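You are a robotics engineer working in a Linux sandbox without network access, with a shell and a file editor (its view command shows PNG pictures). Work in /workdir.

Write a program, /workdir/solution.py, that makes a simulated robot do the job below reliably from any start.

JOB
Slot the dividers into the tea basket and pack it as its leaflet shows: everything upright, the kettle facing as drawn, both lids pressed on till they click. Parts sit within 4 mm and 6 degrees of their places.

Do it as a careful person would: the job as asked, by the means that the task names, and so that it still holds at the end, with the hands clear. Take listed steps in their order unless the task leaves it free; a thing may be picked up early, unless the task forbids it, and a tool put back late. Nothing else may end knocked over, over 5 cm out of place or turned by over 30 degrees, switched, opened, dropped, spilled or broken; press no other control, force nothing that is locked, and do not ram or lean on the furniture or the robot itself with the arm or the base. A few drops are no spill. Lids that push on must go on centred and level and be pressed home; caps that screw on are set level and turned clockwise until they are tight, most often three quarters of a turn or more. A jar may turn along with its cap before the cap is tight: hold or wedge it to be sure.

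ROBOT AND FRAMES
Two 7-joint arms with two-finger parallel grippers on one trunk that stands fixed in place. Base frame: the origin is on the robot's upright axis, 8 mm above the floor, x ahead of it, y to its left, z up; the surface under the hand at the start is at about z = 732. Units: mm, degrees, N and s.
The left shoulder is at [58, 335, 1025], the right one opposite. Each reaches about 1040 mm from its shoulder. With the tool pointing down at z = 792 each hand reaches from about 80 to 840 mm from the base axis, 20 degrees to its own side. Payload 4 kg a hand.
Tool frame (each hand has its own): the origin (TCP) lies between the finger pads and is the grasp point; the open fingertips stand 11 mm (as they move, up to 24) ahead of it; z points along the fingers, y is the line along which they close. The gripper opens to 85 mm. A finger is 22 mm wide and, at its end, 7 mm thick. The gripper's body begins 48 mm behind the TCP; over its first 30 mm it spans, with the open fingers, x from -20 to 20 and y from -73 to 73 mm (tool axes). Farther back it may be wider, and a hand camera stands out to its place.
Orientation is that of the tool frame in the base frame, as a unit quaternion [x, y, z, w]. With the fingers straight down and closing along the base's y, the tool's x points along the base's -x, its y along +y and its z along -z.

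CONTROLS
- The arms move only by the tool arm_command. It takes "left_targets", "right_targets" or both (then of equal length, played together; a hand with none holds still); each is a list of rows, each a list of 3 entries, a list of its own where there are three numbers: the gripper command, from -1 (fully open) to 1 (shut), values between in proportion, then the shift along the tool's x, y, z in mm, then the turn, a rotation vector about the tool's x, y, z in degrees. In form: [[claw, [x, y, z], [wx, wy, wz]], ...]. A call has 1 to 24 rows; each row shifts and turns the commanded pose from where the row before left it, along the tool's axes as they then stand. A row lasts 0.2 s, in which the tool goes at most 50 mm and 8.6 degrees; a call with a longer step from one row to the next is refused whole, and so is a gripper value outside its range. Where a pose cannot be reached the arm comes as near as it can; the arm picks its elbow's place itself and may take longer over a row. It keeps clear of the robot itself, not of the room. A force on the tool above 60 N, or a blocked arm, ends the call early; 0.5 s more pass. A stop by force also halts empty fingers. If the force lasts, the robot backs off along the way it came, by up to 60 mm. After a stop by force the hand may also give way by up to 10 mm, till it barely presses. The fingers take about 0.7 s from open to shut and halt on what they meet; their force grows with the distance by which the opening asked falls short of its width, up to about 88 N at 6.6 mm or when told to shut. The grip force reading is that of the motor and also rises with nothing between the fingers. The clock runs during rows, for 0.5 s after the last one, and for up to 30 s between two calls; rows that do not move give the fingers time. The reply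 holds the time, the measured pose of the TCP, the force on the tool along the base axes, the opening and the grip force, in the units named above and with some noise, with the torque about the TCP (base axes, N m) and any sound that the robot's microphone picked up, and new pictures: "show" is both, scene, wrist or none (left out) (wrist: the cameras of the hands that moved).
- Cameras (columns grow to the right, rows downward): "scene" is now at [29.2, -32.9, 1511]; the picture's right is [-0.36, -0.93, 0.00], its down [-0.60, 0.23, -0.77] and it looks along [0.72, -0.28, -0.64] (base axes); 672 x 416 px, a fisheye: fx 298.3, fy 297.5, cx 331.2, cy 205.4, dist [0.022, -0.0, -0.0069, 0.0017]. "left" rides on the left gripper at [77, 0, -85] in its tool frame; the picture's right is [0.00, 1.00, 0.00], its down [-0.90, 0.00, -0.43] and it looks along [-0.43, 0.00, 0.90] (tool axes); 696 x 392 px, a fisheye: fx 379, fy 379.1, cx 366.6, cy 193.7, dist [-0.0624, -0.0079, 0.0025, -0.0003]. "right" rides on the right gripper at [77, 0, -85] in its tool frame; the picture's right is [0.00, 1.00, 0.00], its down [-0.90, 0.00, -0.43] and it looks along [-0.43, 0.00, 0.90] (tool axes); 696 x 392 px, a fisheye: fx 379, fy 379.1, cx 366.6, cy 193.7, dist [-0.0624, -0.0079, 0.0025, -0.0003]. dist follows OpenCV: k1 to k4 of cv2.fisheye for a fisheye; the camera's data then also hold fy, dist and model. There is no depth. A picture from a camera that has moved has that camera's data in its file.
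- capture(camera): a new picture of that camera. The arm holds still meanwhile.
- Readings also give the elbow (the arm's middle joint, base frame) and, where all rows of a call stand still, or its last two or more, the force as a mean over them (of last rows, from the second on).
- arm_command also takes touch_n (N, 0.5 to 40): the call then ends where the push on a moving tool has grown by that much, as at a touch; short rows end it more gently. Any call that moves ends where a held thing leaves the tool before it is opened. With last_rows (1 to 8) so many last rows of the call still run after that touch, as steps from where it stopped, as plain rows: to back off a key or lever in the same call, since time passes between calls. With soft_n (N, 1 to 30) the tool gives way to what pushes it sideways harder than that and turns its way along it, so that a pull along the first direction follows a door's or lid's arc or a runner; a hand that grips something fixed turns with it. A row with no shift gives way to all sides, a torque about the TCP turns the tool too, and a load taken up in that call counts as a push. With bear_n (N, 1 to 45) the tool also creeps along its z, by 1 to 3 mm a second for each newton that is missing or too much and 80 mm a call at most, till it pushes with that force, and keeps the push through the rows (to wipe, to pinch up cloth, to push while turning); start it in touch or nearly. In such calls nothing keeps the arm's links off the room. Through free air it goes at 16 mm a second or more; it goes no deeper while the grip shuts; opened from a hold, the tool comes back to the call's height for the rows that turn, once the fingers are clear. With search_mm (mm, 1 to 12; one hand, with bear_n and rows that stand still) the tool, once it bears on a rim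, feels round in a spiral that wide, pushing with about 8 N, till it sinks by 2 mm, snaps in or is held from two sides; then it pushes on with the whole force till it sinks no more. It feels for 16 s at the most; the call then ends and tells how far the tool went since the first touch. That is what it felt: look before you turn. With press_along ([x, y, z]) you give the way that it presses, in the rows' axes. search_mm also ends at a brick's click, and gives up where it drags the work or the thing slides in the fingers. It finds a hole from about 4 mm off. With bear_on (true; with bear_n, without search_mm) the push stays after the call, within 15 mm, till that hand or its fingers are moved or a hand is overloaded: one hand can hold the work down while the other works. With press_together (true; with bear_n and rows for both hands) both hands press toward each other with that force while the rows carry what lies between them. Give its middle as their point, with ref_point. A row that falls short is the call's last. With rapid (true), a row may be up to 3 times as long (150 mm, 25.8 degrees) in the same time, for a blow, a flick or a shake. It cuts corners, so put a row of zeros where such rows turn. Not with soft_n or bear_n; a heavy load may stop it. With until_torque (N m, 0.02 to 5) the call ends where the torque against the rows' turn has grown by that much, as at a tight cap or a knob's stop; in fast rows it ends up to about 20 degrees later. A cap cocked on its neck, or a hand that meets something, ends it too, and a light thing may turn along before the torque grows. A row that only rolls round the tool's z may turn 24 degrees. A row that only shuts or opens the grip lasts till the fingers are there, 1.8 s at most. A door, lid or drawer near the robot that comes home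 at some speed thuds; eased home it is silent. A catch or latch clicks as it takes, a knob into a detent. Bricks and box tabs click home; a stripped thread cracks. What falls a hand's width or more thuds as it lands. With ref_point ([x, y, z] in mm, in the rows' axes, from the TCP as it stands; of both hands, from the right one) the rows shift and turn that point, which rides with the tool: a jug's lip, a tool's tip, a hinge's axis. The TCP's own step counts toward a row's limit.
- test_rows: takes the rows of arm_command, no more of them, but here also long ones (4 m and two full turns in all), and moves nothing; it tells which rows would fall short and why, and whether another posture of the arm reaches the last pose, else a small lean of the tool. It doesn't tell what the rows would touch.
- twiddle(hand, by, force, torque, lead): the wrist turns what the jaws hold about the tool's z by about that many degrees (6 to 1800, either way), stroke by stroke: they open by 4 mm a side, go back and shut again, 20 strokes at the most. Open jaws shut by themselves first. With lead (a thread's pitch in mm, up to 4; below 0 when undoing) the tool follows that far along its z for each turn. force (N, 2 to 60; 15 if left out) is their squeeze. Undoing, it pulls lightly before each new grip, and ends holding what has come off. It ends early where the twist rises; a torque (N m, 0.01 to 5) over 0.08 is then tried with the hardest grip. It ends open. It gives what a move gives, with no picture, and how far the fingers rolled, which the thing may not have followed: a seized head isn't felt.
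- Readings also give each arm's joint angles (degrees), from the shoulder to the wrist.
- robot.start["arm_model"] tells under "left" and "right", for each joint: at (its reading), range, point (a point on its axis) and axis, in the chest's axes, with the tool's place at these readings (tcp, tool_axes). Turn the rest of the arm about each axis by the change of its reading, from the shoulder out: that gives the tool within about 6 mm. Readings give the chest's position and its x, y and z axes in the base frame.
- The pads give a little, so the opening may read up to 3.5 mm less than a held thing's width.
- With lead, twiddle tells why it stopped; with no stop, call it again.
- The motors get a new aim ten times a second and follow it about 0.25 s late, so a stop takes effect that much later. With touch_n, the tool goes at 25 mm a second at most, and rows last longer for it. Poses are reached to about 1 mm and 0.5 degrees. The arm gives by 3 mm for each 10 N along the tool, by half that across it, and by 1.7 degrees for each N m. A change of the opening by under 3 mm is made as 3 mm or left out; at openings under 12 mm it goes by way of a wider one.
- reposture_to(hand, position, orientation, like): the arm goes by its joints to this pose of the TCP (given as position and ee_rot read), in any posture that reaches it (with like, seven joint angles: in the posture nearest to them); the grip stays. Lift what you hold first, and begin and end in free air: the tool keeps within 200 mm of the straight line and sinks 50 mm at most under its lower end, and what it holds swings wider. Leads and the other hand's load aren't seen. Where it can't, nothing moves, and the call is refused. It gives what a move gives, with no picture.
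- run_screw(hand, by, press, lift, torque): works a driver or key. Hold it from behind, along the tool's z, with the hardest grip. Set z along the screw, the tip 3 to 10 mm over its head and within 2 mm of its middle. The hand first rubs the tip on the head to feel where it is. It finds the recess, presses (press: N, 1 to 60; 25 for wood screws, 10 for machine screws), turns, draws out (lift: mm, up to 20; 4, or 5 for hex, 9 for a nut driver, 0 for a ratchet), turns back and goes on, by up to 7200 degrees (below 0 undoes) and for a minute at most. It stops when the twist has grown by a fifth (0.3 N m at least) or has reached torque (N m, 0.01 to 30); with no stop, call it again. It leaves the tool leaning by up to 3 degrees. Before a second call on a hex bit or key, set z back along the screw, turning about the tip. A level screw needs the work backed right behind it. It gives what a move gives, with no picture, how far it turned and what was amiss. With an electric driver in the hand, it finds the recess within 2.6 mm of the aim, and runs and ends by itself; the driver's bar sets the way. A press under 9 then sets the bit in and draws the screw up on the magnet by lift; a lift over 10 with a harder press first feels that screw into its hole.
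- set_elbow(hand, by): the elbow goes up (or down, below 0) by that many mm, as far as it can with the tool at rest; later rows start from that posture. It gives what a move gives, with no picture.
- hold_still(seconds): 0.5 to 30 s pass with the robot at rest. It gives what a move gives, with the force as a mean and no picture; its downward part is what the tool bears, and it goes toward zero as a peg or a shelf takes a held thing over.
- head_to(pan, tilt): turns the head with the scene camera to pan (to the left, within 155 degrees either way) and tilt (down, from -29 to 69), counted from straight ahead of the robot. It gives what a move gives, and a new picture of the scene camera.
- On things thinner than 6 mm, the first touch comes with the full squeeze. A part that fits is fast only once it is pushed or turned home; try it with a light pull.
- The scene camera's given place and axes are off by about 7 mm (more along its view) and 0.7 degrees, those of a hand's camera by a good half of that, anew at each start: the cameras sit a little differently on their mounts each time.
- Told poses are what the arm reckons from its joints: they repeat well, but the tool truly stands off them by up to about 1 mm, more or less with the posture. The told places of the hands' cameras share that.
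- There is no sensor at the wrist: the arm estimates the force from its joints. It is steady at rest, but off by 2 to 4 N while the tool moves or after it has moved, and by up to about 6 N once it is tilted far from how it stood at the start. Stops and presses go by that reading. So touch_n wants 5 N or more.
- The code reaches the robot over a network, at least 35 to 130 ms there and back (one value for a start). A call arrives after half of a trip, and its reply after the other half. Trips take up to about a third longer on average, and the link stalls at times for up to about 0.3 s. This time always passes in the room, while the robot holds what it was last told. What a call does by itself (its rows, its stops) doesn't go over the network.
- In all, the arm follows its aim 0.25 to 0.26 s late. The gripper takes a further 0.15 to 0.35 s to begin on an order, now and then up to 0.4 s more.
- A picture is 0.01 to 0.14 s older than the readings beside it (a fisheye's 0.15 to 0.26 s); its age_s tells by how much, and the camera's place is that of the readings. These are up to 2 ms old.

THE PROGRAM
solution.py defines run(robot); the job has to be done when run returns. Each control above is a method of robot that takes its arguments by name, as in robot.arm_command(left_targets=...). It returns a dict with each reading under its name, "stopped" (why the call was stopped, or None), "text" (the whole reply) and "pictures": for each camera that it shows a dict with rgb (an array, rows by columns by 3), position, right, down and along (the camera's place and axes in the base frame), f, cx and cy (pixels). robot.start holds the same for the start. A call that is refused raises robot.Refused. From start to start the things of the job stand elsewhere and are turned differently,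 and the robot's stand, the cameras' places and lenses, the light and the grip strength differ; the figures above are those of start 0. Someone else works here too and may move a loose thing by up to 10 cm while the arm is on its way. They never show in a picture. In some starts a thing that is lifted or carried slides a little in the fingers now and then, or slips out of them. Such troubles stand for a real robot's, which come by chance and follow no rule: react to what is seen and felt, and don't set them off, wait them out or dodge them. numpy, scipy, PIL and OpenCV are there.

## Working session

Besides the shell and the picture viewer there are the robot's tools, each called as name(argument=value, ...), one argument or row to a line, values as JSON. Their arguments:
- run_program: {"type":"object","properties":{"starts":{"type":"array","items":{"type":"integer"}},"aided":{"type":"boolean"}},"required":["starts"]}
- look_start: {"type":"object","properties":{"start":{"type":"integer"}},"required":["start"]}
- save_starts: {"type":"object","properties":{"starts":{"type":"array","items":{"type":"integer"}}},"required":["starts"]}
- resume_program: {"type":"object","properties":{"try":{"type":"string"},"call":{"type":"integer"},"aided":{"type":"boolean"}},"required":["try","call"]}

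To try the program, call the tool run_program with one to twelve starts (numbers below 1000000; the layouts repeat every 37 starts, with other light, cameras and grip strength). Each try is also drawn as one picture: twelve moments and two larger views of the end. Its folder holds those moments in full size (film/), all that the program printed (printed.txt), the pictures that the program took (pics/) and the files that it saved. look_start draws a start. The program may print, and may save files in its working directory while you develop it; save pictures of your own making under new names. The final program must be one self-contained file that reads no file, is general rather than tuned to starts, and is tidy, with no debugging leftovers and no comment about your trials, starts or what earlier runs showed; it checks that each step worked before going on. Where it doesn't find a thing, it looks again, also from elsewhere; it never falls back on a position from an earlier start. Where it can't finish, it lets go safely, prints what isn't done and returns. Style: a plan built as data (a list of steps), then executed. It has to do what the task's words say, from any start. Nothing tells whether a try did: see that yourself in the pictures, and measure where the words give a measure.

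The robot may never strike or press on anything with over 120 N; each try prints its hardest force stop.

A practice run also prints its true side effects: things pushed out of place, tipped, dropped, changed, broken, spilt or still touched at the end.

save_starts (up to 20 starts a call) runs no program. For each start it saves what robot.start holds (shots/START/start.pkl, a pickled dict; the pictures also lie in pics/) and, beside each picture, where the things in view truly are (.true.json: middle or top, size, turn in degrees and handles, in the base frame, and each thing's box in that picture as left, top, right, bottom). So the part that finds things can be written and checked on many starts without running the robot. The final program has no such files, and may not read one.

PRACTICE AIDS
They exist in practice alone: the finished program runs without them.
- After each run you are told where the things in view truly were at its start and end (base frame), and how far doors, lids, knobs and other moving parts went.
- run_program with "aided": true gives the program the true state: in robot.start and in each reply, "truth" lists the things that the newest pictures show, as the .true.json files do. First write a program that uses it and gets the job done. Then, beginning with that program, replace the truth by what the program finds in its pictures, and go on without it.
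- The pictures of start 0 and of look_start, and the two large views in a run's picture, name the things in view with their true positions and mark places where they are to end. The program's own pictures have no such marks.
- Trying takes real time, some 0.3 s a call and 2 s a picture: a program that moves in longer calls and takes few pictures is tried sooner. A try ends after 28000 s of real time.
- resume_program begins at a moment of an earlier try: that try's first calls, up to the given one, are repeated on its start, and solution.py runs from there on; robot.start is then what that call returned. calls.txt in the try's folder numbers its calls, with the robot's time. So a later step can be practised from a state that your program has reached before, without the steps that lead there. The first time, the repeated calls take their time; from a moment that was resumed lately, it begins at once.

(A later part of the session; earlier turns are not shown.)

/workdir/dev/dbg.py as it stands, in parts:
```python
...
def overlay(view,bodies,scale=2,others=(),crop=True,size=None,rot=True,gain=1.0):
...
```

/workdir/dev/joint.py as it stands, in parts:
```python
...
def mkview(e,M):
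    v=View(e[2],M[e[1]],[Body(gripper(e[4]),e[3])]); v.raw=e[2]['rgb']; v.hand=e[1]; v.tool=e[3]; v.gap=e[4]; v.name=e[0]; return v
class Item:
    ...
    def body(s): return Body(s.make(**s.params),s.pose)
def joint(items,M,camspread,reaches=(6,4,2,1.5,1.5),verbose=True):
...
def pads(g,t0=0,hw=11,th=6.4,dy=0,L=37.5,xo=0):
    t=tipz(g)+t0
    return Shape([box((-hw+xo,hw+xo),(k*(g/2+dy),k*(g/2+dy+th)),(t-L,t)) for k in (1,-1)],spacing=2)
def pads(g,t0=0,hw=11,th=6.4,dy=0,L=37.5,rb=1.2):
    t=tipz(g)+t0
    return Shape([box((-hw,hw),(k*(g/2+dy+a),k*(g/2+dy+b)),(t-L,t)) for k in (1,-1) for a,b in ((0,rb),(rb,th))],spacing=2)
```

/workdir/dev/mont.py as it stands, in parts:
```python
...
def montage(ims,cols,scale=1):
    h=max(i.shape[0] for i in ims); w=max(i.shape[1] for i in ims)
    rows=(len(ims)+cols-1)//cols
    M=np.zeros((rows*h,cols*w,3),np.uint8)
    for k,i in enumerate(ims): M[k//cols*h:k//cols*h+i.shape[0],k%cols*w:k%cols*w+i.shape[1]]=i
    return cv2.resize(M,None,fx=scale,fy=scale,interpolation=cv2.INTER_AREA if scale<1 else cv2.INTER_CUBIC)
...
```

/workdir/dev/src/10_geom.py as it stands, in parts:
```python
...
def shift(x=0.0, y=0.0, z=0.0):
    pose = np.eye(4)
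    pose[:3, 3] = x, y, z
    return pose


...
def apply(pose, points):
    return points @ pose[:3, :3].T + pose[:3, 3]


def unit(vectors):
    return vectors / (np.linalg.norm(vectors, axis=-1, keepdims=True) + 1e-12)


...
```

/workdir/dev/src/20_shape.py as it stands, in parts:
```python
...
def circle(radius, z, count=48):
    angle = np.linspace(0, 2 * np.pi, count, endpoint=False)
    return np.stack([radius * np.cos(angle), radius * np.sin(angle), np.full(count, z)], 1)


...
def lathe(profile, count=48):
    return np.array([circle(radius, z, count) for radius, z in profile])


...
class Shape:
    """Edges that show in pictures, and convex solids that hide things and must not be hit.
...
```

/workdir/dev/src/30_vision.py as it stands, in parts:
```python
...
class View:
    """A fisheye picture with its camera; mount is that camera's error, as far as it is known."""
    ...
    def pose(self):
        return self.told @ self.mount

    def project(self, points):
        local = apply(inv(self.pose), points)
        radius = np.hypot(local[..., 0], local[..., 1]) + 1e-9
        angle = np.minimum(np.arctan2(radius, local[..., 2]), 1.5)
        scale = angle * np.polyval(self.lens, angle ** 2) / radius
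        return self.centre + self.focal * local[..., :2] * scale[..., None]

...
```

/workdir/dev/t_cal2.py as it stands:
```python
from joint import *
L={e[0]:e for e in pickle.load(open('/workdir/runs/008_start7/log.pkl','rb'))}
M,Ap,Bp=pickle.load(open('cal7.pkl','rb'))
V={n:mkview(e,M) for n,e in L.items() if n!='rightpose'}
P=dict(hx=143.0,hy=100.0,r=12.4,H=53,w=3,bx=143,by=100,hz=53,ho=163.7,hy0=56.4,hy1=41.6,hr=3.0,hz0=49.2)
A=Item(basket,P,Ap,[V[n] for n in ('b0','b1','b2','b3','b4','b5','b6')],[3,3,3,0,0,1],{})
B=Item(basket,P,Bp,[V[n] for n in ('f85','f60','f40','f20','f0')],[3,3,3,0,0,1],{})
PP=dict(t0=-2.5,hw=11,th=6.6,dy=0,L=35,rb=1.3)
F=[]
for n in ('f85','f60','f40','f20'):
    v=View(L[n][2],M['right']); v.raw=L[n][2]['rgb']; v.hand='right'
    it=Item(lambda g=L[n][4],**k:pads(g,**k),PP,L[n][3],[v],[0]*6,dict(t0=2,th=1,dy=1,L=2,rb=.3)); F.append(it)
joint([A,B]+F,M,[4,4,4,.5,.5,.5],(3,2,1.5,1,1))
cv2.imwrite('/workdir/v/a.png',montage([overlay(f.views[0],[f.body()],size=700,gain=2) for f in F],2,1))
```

View /workdir/v/a.png

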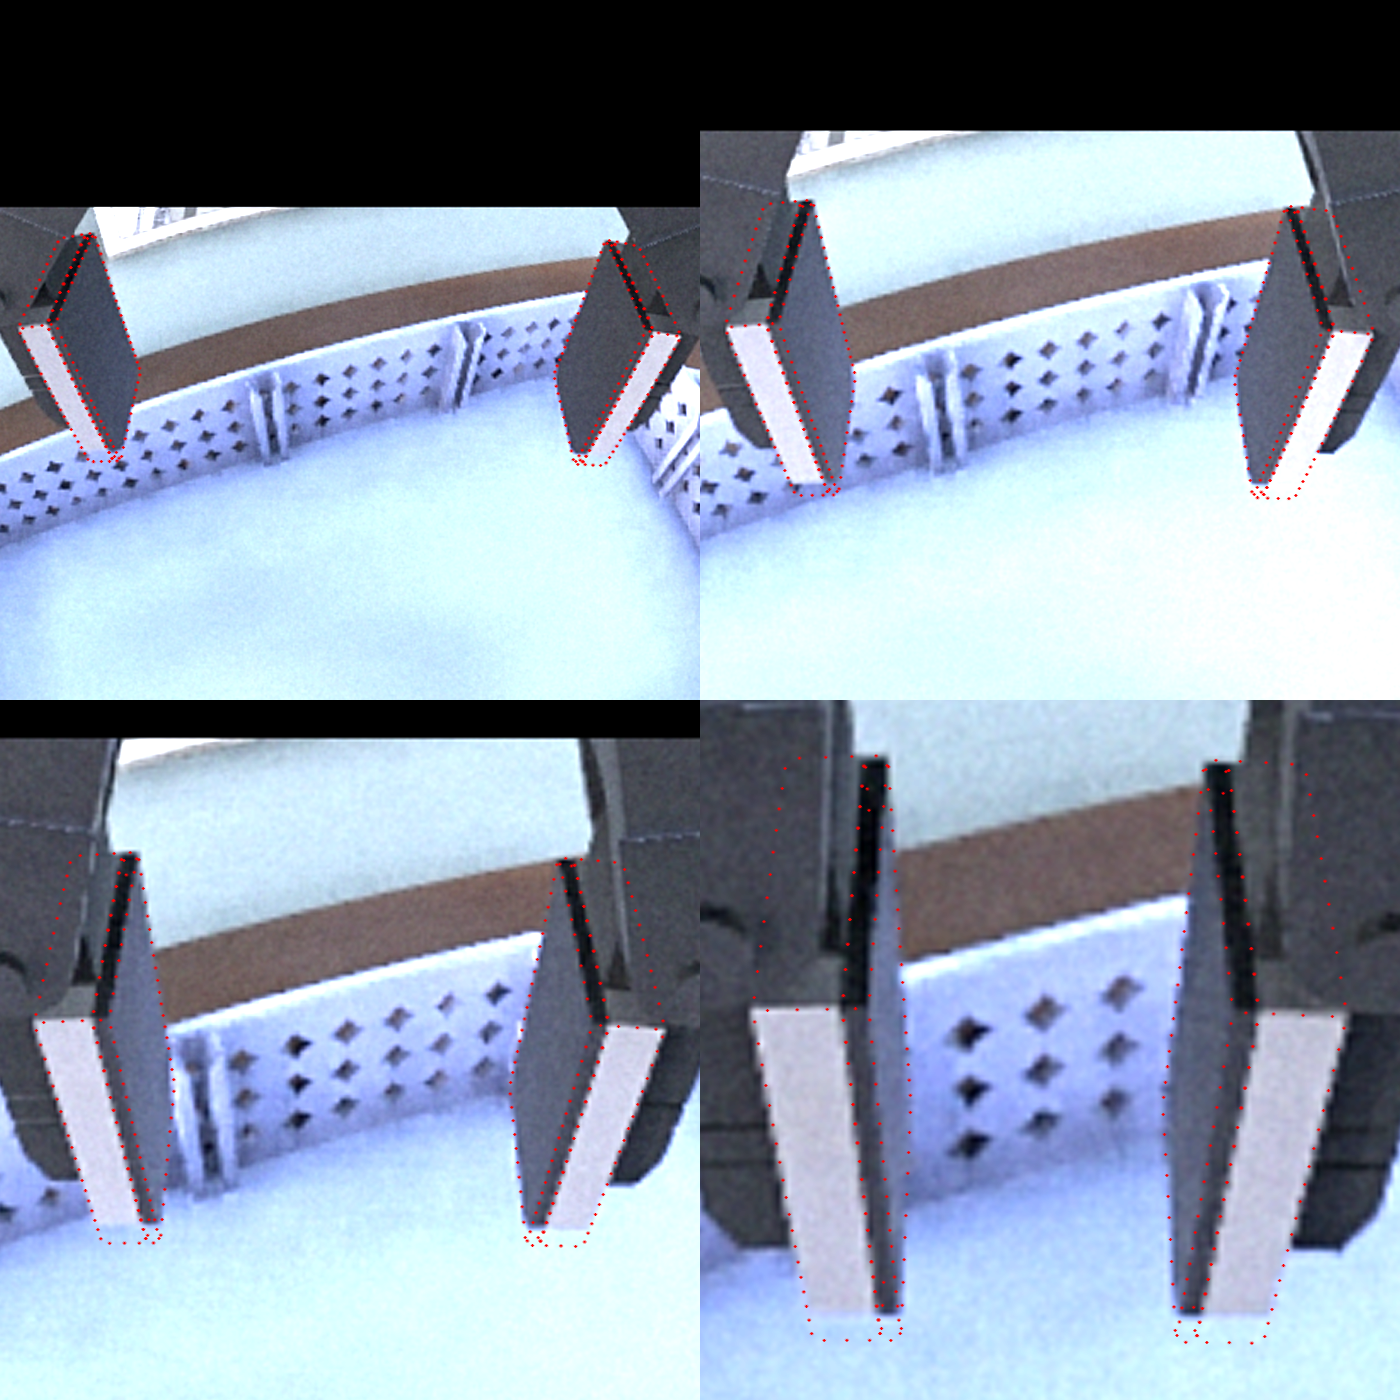

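```bash
cd /workdir/dev; sed -i 's/PP=dict(t0=-2.5,hw=11,th=6.6,dy=0,L=35,rb=1.3)/PP=dict(t0=-4.5,hw=11,th=6.5,dy=-.1,L=34.3,rb=1.47)/; s/dict(t0=2,th=1/dict(hw=1,t0=2,th=1/; s/(3,2,1.5,1,1)/(1.5,1.5,1,1)/; s/size=700/size=450/; s/F\],2,1/F],4,1/' t_cal2.py; python t_cal2.py
```

```text
score 0.7625432322952257 rms px 0.3230711002765266
[550.22  12.5  749.66] yaw -90.06 tilt 0.00 {}
[503.06  18.85 749.74] yaw -89.51 tilt 0.00 {}
[536.7  18.9 870. ] yaw 160.08 tilt 179.38 {'hw': 10.82, 't0': -4.88, 'th': 6.62, 'dy': -0.21, 'L': 33.91, 'rb': 1.58}
[536.7  18.9 870.1] yaw 160.08 tilt 179.38 {'hw': 10.82, 't0': -4.88, 'th': 6.62, 'dy': -0.21, 'L': 33.91, 'rb': 1.58}
[536.7  18.9 870.1] yaw 160.08 tilt 179.38 {'hw': 10.82, 't0': -4.88, 'th': 6.62, 'dy': -0.21, 'L': 33.91, 'rb': 1.58}
[536.7  18.9 870.1] yaw 160.08 tilt 179.38 {'hw': 10.82, 't0': -4.88, 'th': 6.62, 'dy': -0.21, 'L': 33.91, 'rb': 1.58}
right [ 3.57  5.19 -0.32] [ 0.19  0.17 -0.32]
left [0. 0. 0.] [0. 0. 0.]
```

View /workdir/v/a.png

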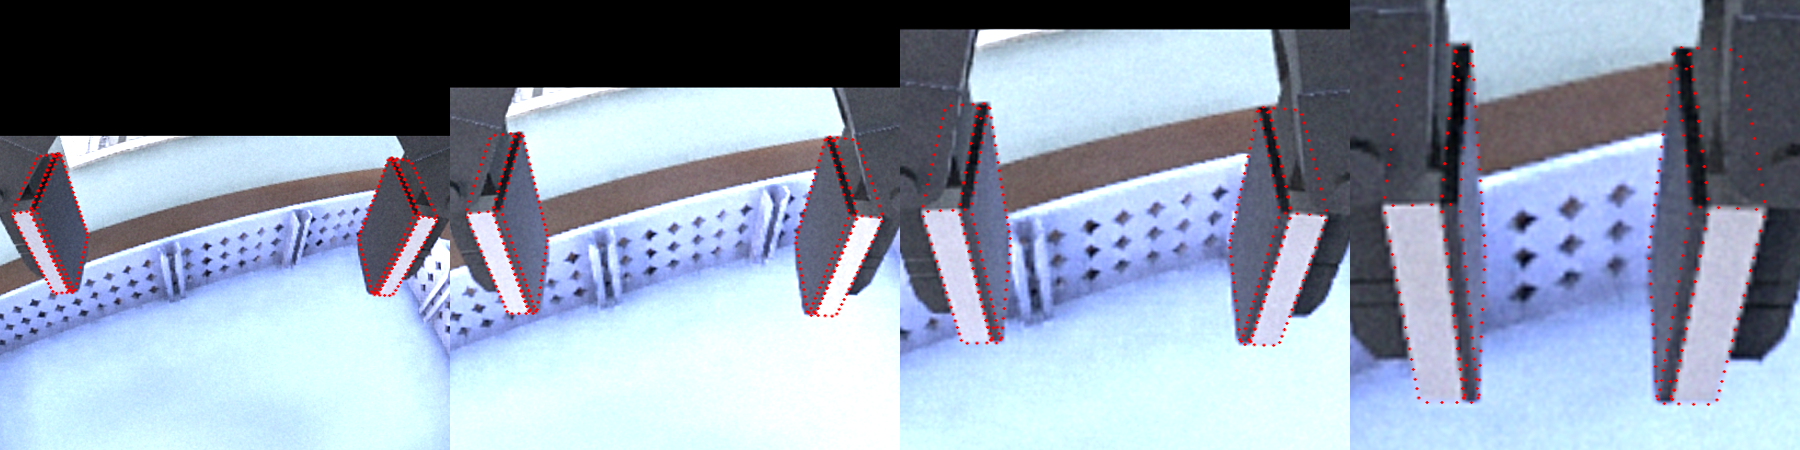

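```bash
cd /workdir/dev; cat >> joint.py <<'E'
def rectify(v,pose,o,a,b,ra,rb,s=10,grid=5,gain=1.3):
    u=np.arange(ra[0],ra[1],1/s); w=np.arange(rb[1],rb[0],-1/s)
    P=np.array(o,float)+u[None,:,None]*np.array(a,float)+w[:,None,None]*np.array(b,float)
    px=v.project(apply(pose,P)).astype(np.float32)
    im=cv2.convertScaleAbs(cv2.remap(v.raw[...,::-1].copy(),px,None,cv2.INTER_CUBIC),alpha=gain)
    for k in range(int(np.ceil(ra[0]/grid))*grid,int(ra[1]),grid):
        x=int((k-ra[0])*s); cv2.line(im,(x,0),(x,8),(0,255,255),1); cv2.line(im,(x,im.shape[0]-8),(x,im.shape[0]),(0,255,255),1)
        if k%(2*grid)==0: cv2.putText(im,str(k),(x-10,22),0,.45,(0,255,255),1)
        for j in range(int(np.ceil(rb[0]/grid))*grid,int(rb[1]),grid): cv2.circle(im,(x,int((rb[1]-j)*s)),1,(0,0,255),-1)
    for k in range(int(np.ceil(rb[0]/grid))*grid,int(rb[1]),grid):
        y=int((rb[1]-k)*s); cv2.line(im,(0,y),(8,y),(0,255,255),1)
        if k%(2*grid)==0: cv2.putText(im,str(k),(10,y+4),0,.45,(0,255,255),1)
    cv2.putText(im,getattr(v,'name',''),(40,im.shape[0]-12),0,.6,(0,255,0),1)
    return im
def load7():
    L={e[0]:e for e in pickle.load(open('/workdir/runs/008_start7/log.pkl','rb'))}
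    M,Ap,Bp=pickle.load(open('/workdir/dev/cal7.pkl','rb'))
    return L,M,{n:mkview(e,M) for n,e in L.items() if n!='rightpose'},Ap,Bp
E
echo "pickle.dump((M,A.pose,B.pose),open('cal7.pkl','wb'))" >> t_cal2.py; python t_cal2.py >/dev/null
cat > t.py <<'E'
from joint import *
L,M,V,A,B=load7()
ims=[]
for n,T,y,xs in [('b0',A,97,(-4,67)),('f0',B,97,(-4,)),('b4',A,-97,(-4,67))]:
    for x in xs: ims.append(rectify(V[n],T,(0,y-np.sign(y)*7,0),(1,0,0),(0,0,1),(x-15,x+15),(-5,65)))
for y in (-32,32): ims.append(rectify(V['b5'],A,(133,0,0),(0,1,0),(0,0,1),(y-15,y+15),(-5,65)))
for n,T,y,xs in [('b0',A,-97,(-4,67)),('b2',A,97,(-4,67)),('b5',A,97,(67,)),('b5',A,-97,(67,)),('b4',A,-97,(67,))]:
    for x in xs: ims.append(rectify(V[n],T,(0,0,50),(1,0,0),(0,1,0),(x-15,x+15),(y-35,y+35)))
cv2.imwrite('/workdir/v/a.png',montage(ims,7,.9))
E
python t.py
```

```text
(no output)
```

View /workdir/v/a.png

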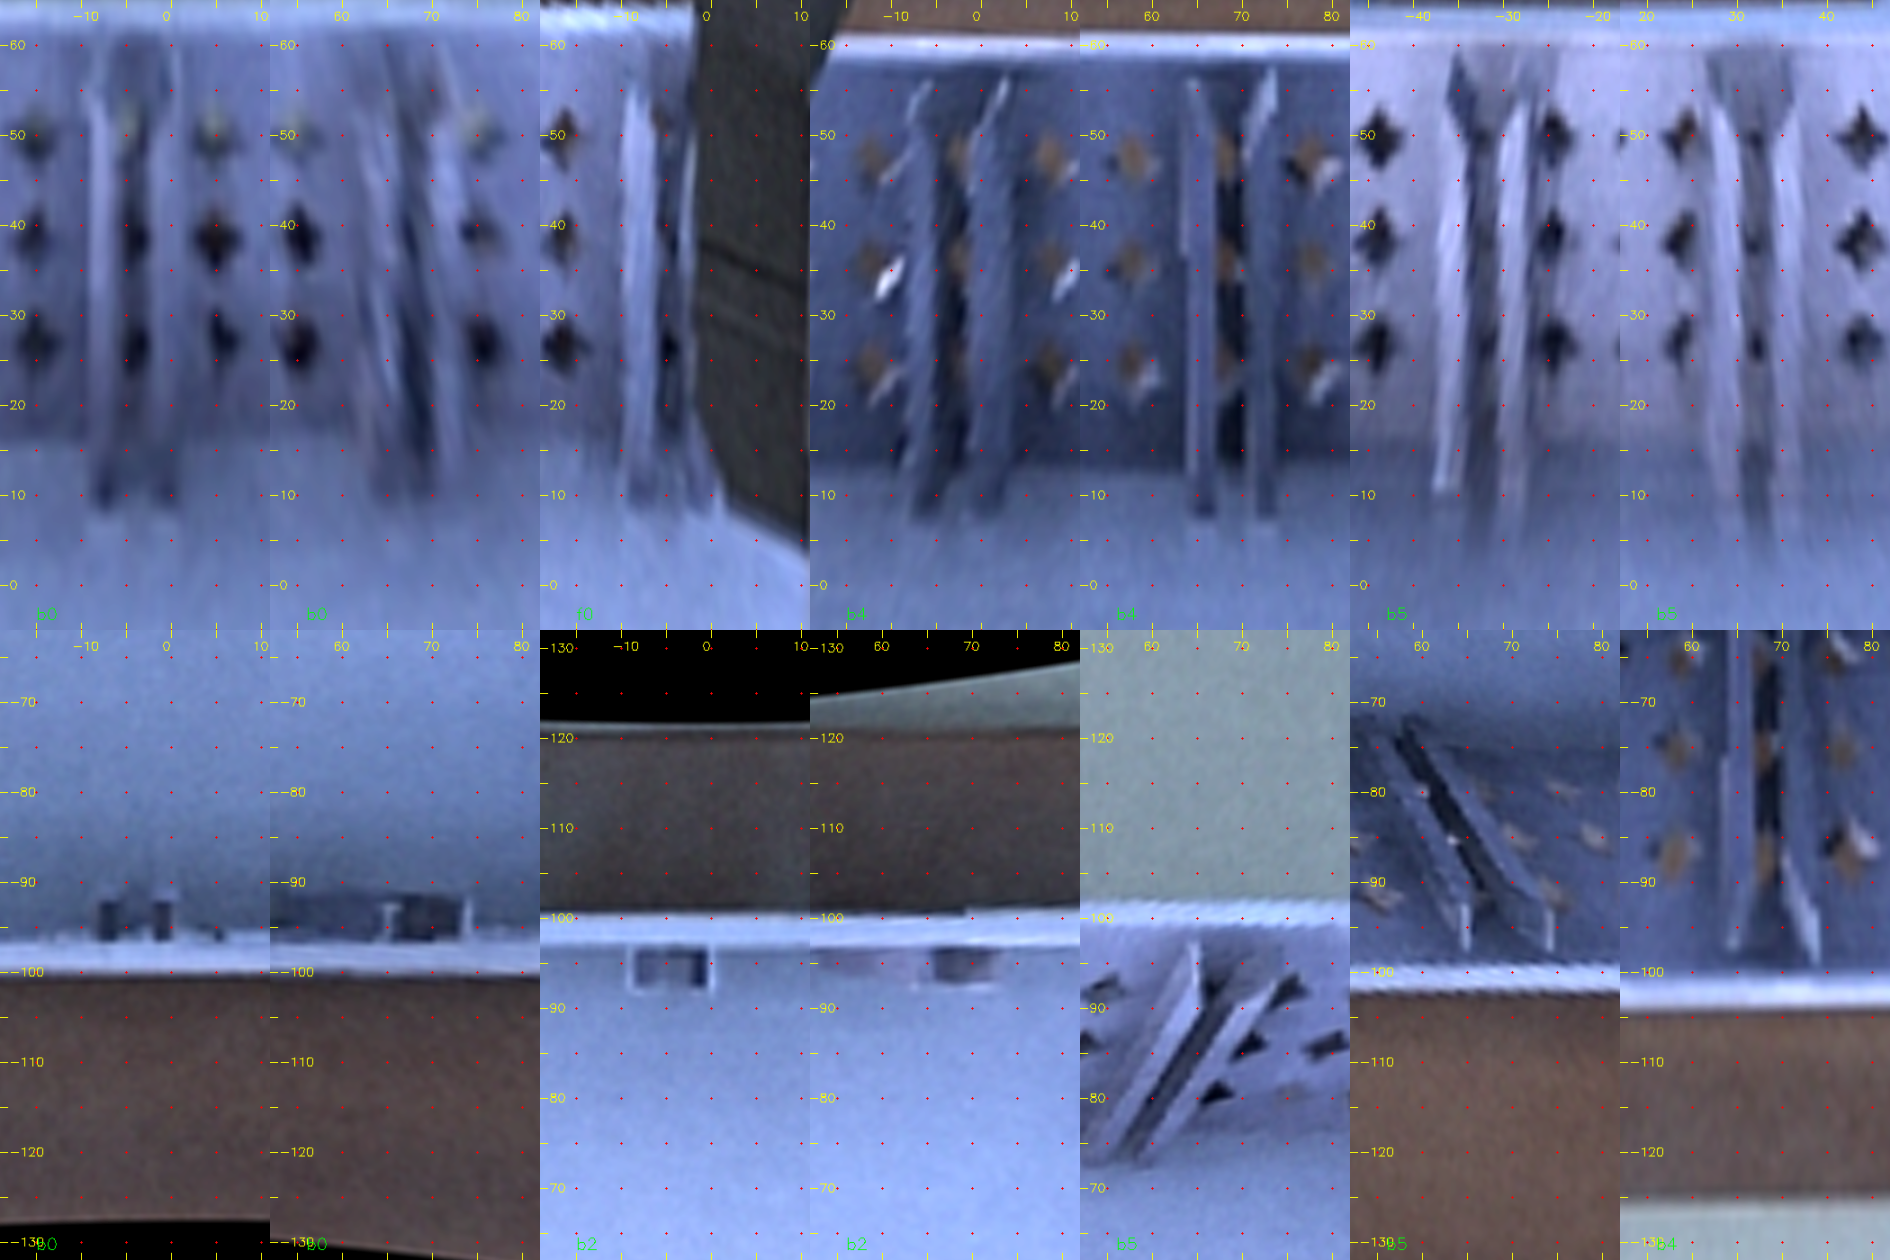

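```bash
cd /workdir/dev; cat > t.py <<'E'
from joint import *
L,M,V,A,B=load7()
def side(v,c,r,h,s=4.5):
    d=unit((np.array([*c,0])-v.pose[:3,3])*[1,1,0]); 
    return rectify(v,shift(*c,750.4),(0,0,0),np.cross(d,[0,0,1]),(0,0,1),(-r,r),h,s,10,1.3)
def crop(v,c,r,size=380):
    p=v.project(np.array(c,float)); k=379/np.linalg.norm(np.array(c)-v.pose[:3,3])*r
    Mx=np.array([[size/2/k,0,-(p[0]-k)*size/2/k],[0,size/2/k,-(p[1]-k)*size/2/k]])
    im=cv2.convertScaleAbs(cv2.warpAffine(v.raw[...,::-1].copy(),Mx,(size,size),flags=cv2.INTER_CUBIC),alpha=1.3)[::-1,::-1].copy()
    cv2.putText(im,v.name,(5,20),0,.6,(0,255,0),1); return im
ims=[crop(V[n],c,r) for ns,c,r in [(['cup0','cup1','cup2'],(525,-227,783),50),(['glass0','glass1','glass2'],(625,-227,792),60),(['tub0','tub1','tub2'],(449,-237,780),50),(['plid1','plid2'],(392,-391,757),45),(['tis0','tis1'],(389,-153,790),55),(['d5','d6'],(365,247,765),50)] for n in ns]
cv2.imwrite('/workdir/v/a.png',montage(ims,5,1))
ims=[crop(V[n],c,r,600) for ns,c,r in [(['k0','k1','k2','k3','k4'],(560,256,815),115),(['d0'],(515,390,780),125)] for n in ns]
cv2.imwrite('/workdir/v/b.png',montage(ims,3,1))
E
python t.py
```

```text
(no output)
```

View /workdir/v/a.png

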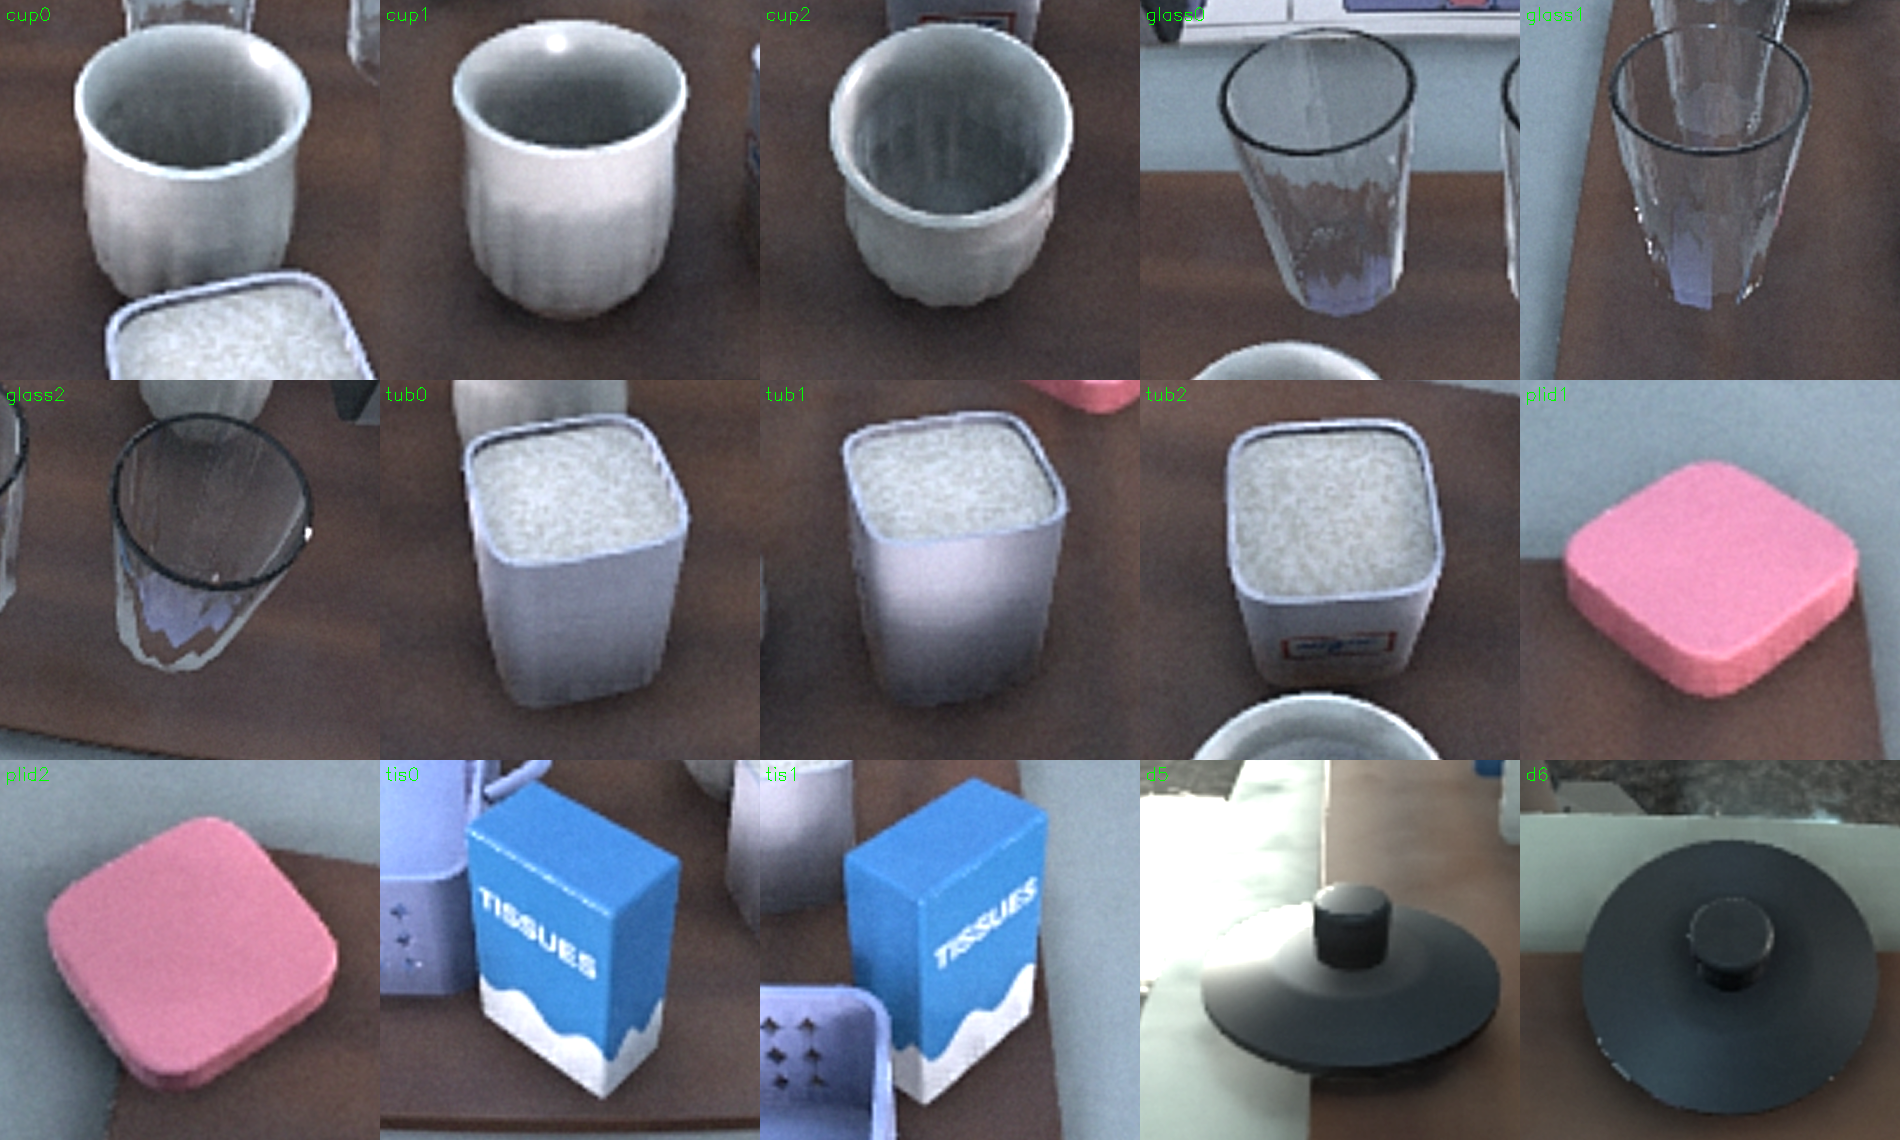

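View /workdir/v/b.png

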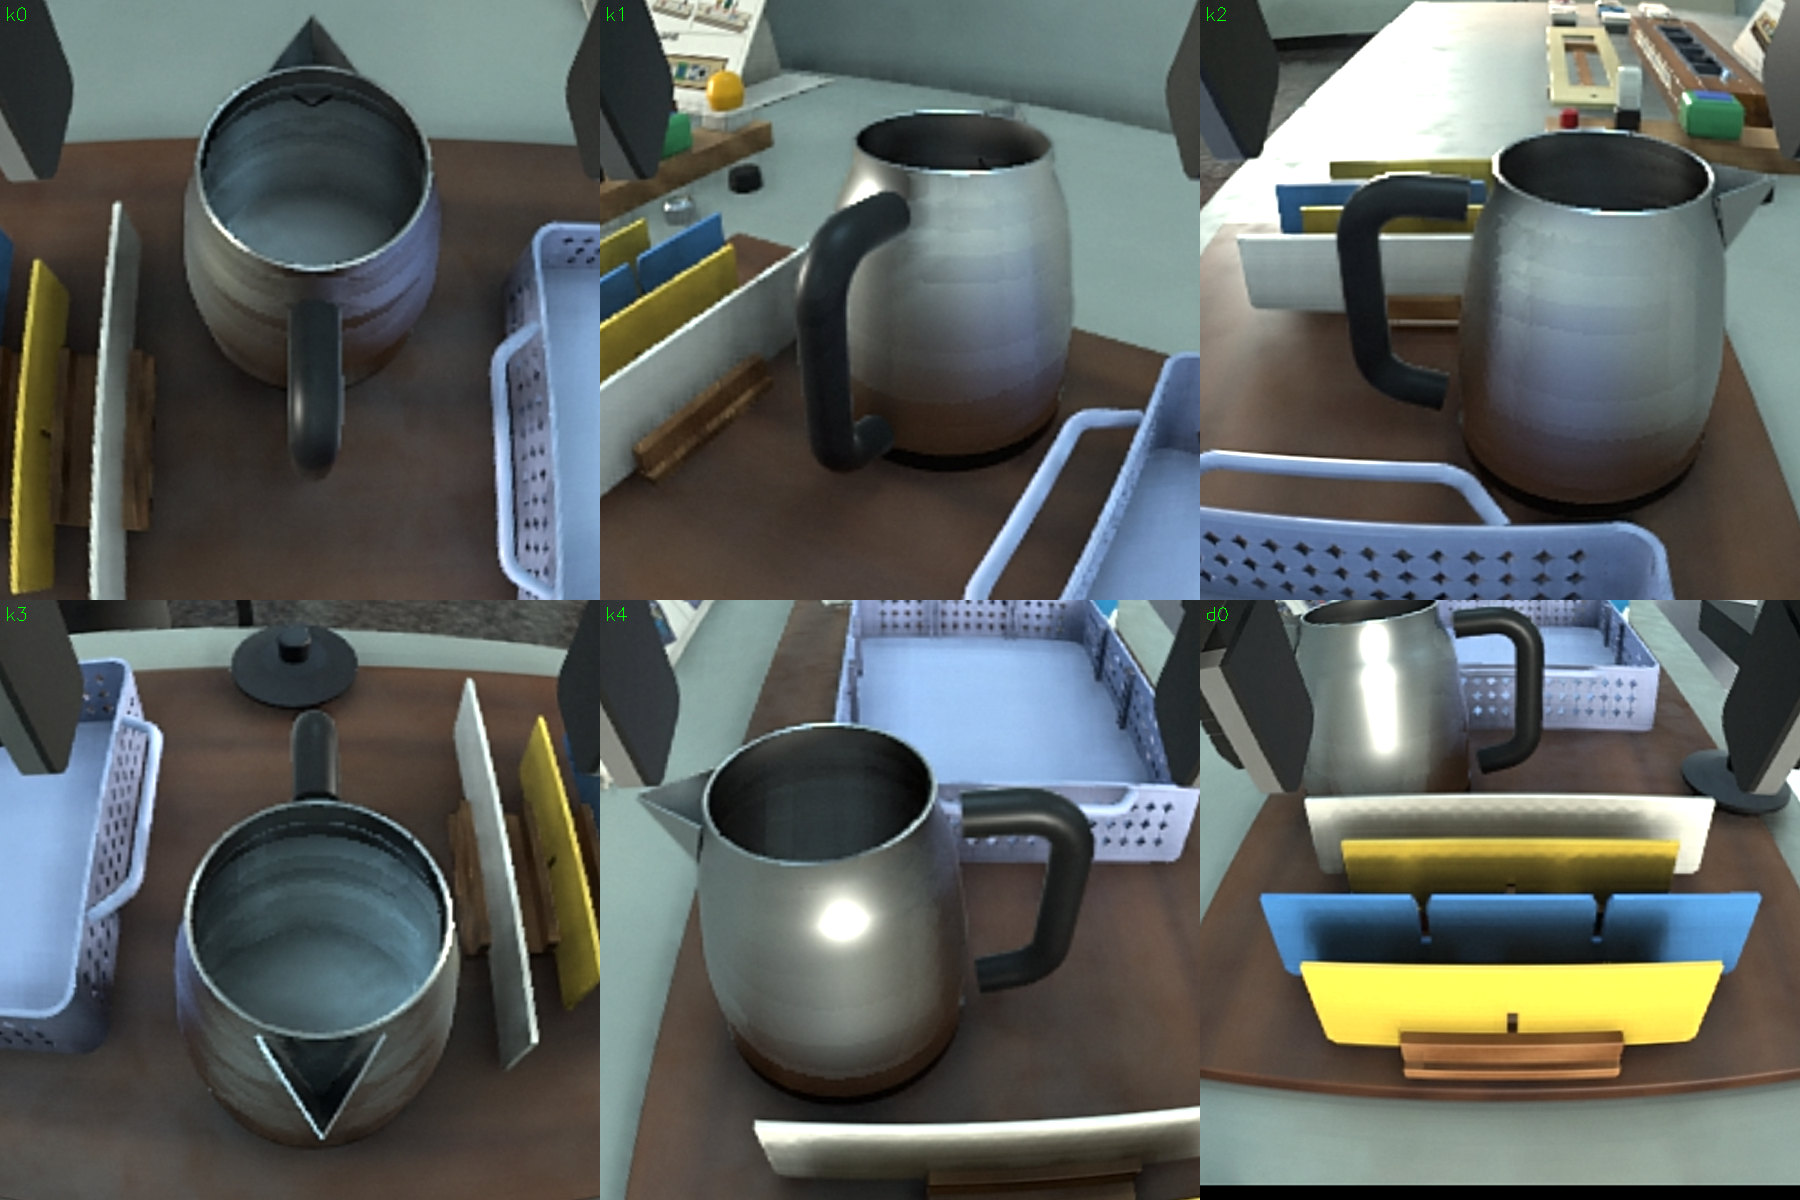

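```bash
cd /workdir/dev; cat >> joint.py <<'E'
BP=dict(hx=143.0,hy=100.0,r=12.4,H=53,w=3,bx=143,by=100,hz=53,ho=163.7,hy0=56.4,hy1=41.6,hr=3.0,hz0=49.2)
PP=dict(hw=10.85,t0=-4.9,th=6.6,dy=-.2,L=33.9,rb=1.55)
def paditem(e,M):
    v=View(e[2],M[e[1]]); v.raw=e[2]['rgb']; v.hand=e[1]
    return Item(lambda g=e[4],**k:pads(g,**k),PP,e[3],[v],[0]*6,{})
E
cat > t.py <<'E'
from joint import *
L,M,V,Ap,Bp=load7()
M['left'][:]=np.eye(4)
K=Body(Shape([lathe([(50,0),(52,50),(40,121)])]),shift(590,256,750))
B=Item(basket,BP,Bp,[V[n] for n in ('k0','k1','k2','k3','k4','d0','d1','d2','d3')],[0.1,.1,.1,0,0,.1],{},[K])
F=[paditem(L[n],M) for n in ('k0','k3','d1')]
Ml={'left':M['left']}
joint([B]+F,Ml,[4,4,4,.5,.5,.5],(10,8,6,4,3,2,1.5))
ims=[overlay(V[n],[B.body()],crop=False,scale=.9,others=[K]) for n in ('k0','k2','k4')]+[overlay(f.views[0],[f.body()],crop=False,scale=.9) for f in F]
cv2.imwrite('/workdir/v/a.png',montage(ims,3,1))
pickle.dump((M,Ap,Bp),open('cal7.pkl','wb'))
ims=[rectify(V[n],shift(590,256,750),(0,0,0),(1,0,0),(0,0,1),(-110,80),(-10,140),5,10) for n in ('k2','k4')]
ims+=[rectify(V[n],shift(590,256,750),(0,0,121),(1,0,0),(0,1,0),(-110,80),(-75,75),5,10) for n in ('k0','k3')]
cv2.imwrite('/workdir/v/b.png',montage(ims,2,1))
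E
python t.py
```

```text
score 0.6199071149138057 rms px 0.4344301914813458
[503.09  19.44 749.98] yaw -89.44 tilt 0.00 {}
[539.7 256.7 981.8] yaw 179.99 tilt 174.38 {}
[601.6 255.6 968. ] yaw -0.33 tilt 175.07 {}
[539.3 390.4 921.4] yaw 0.46 tilt 179.42 {}
left [3.76 5.18 7.89] [0.56 0.32 0.06]
```

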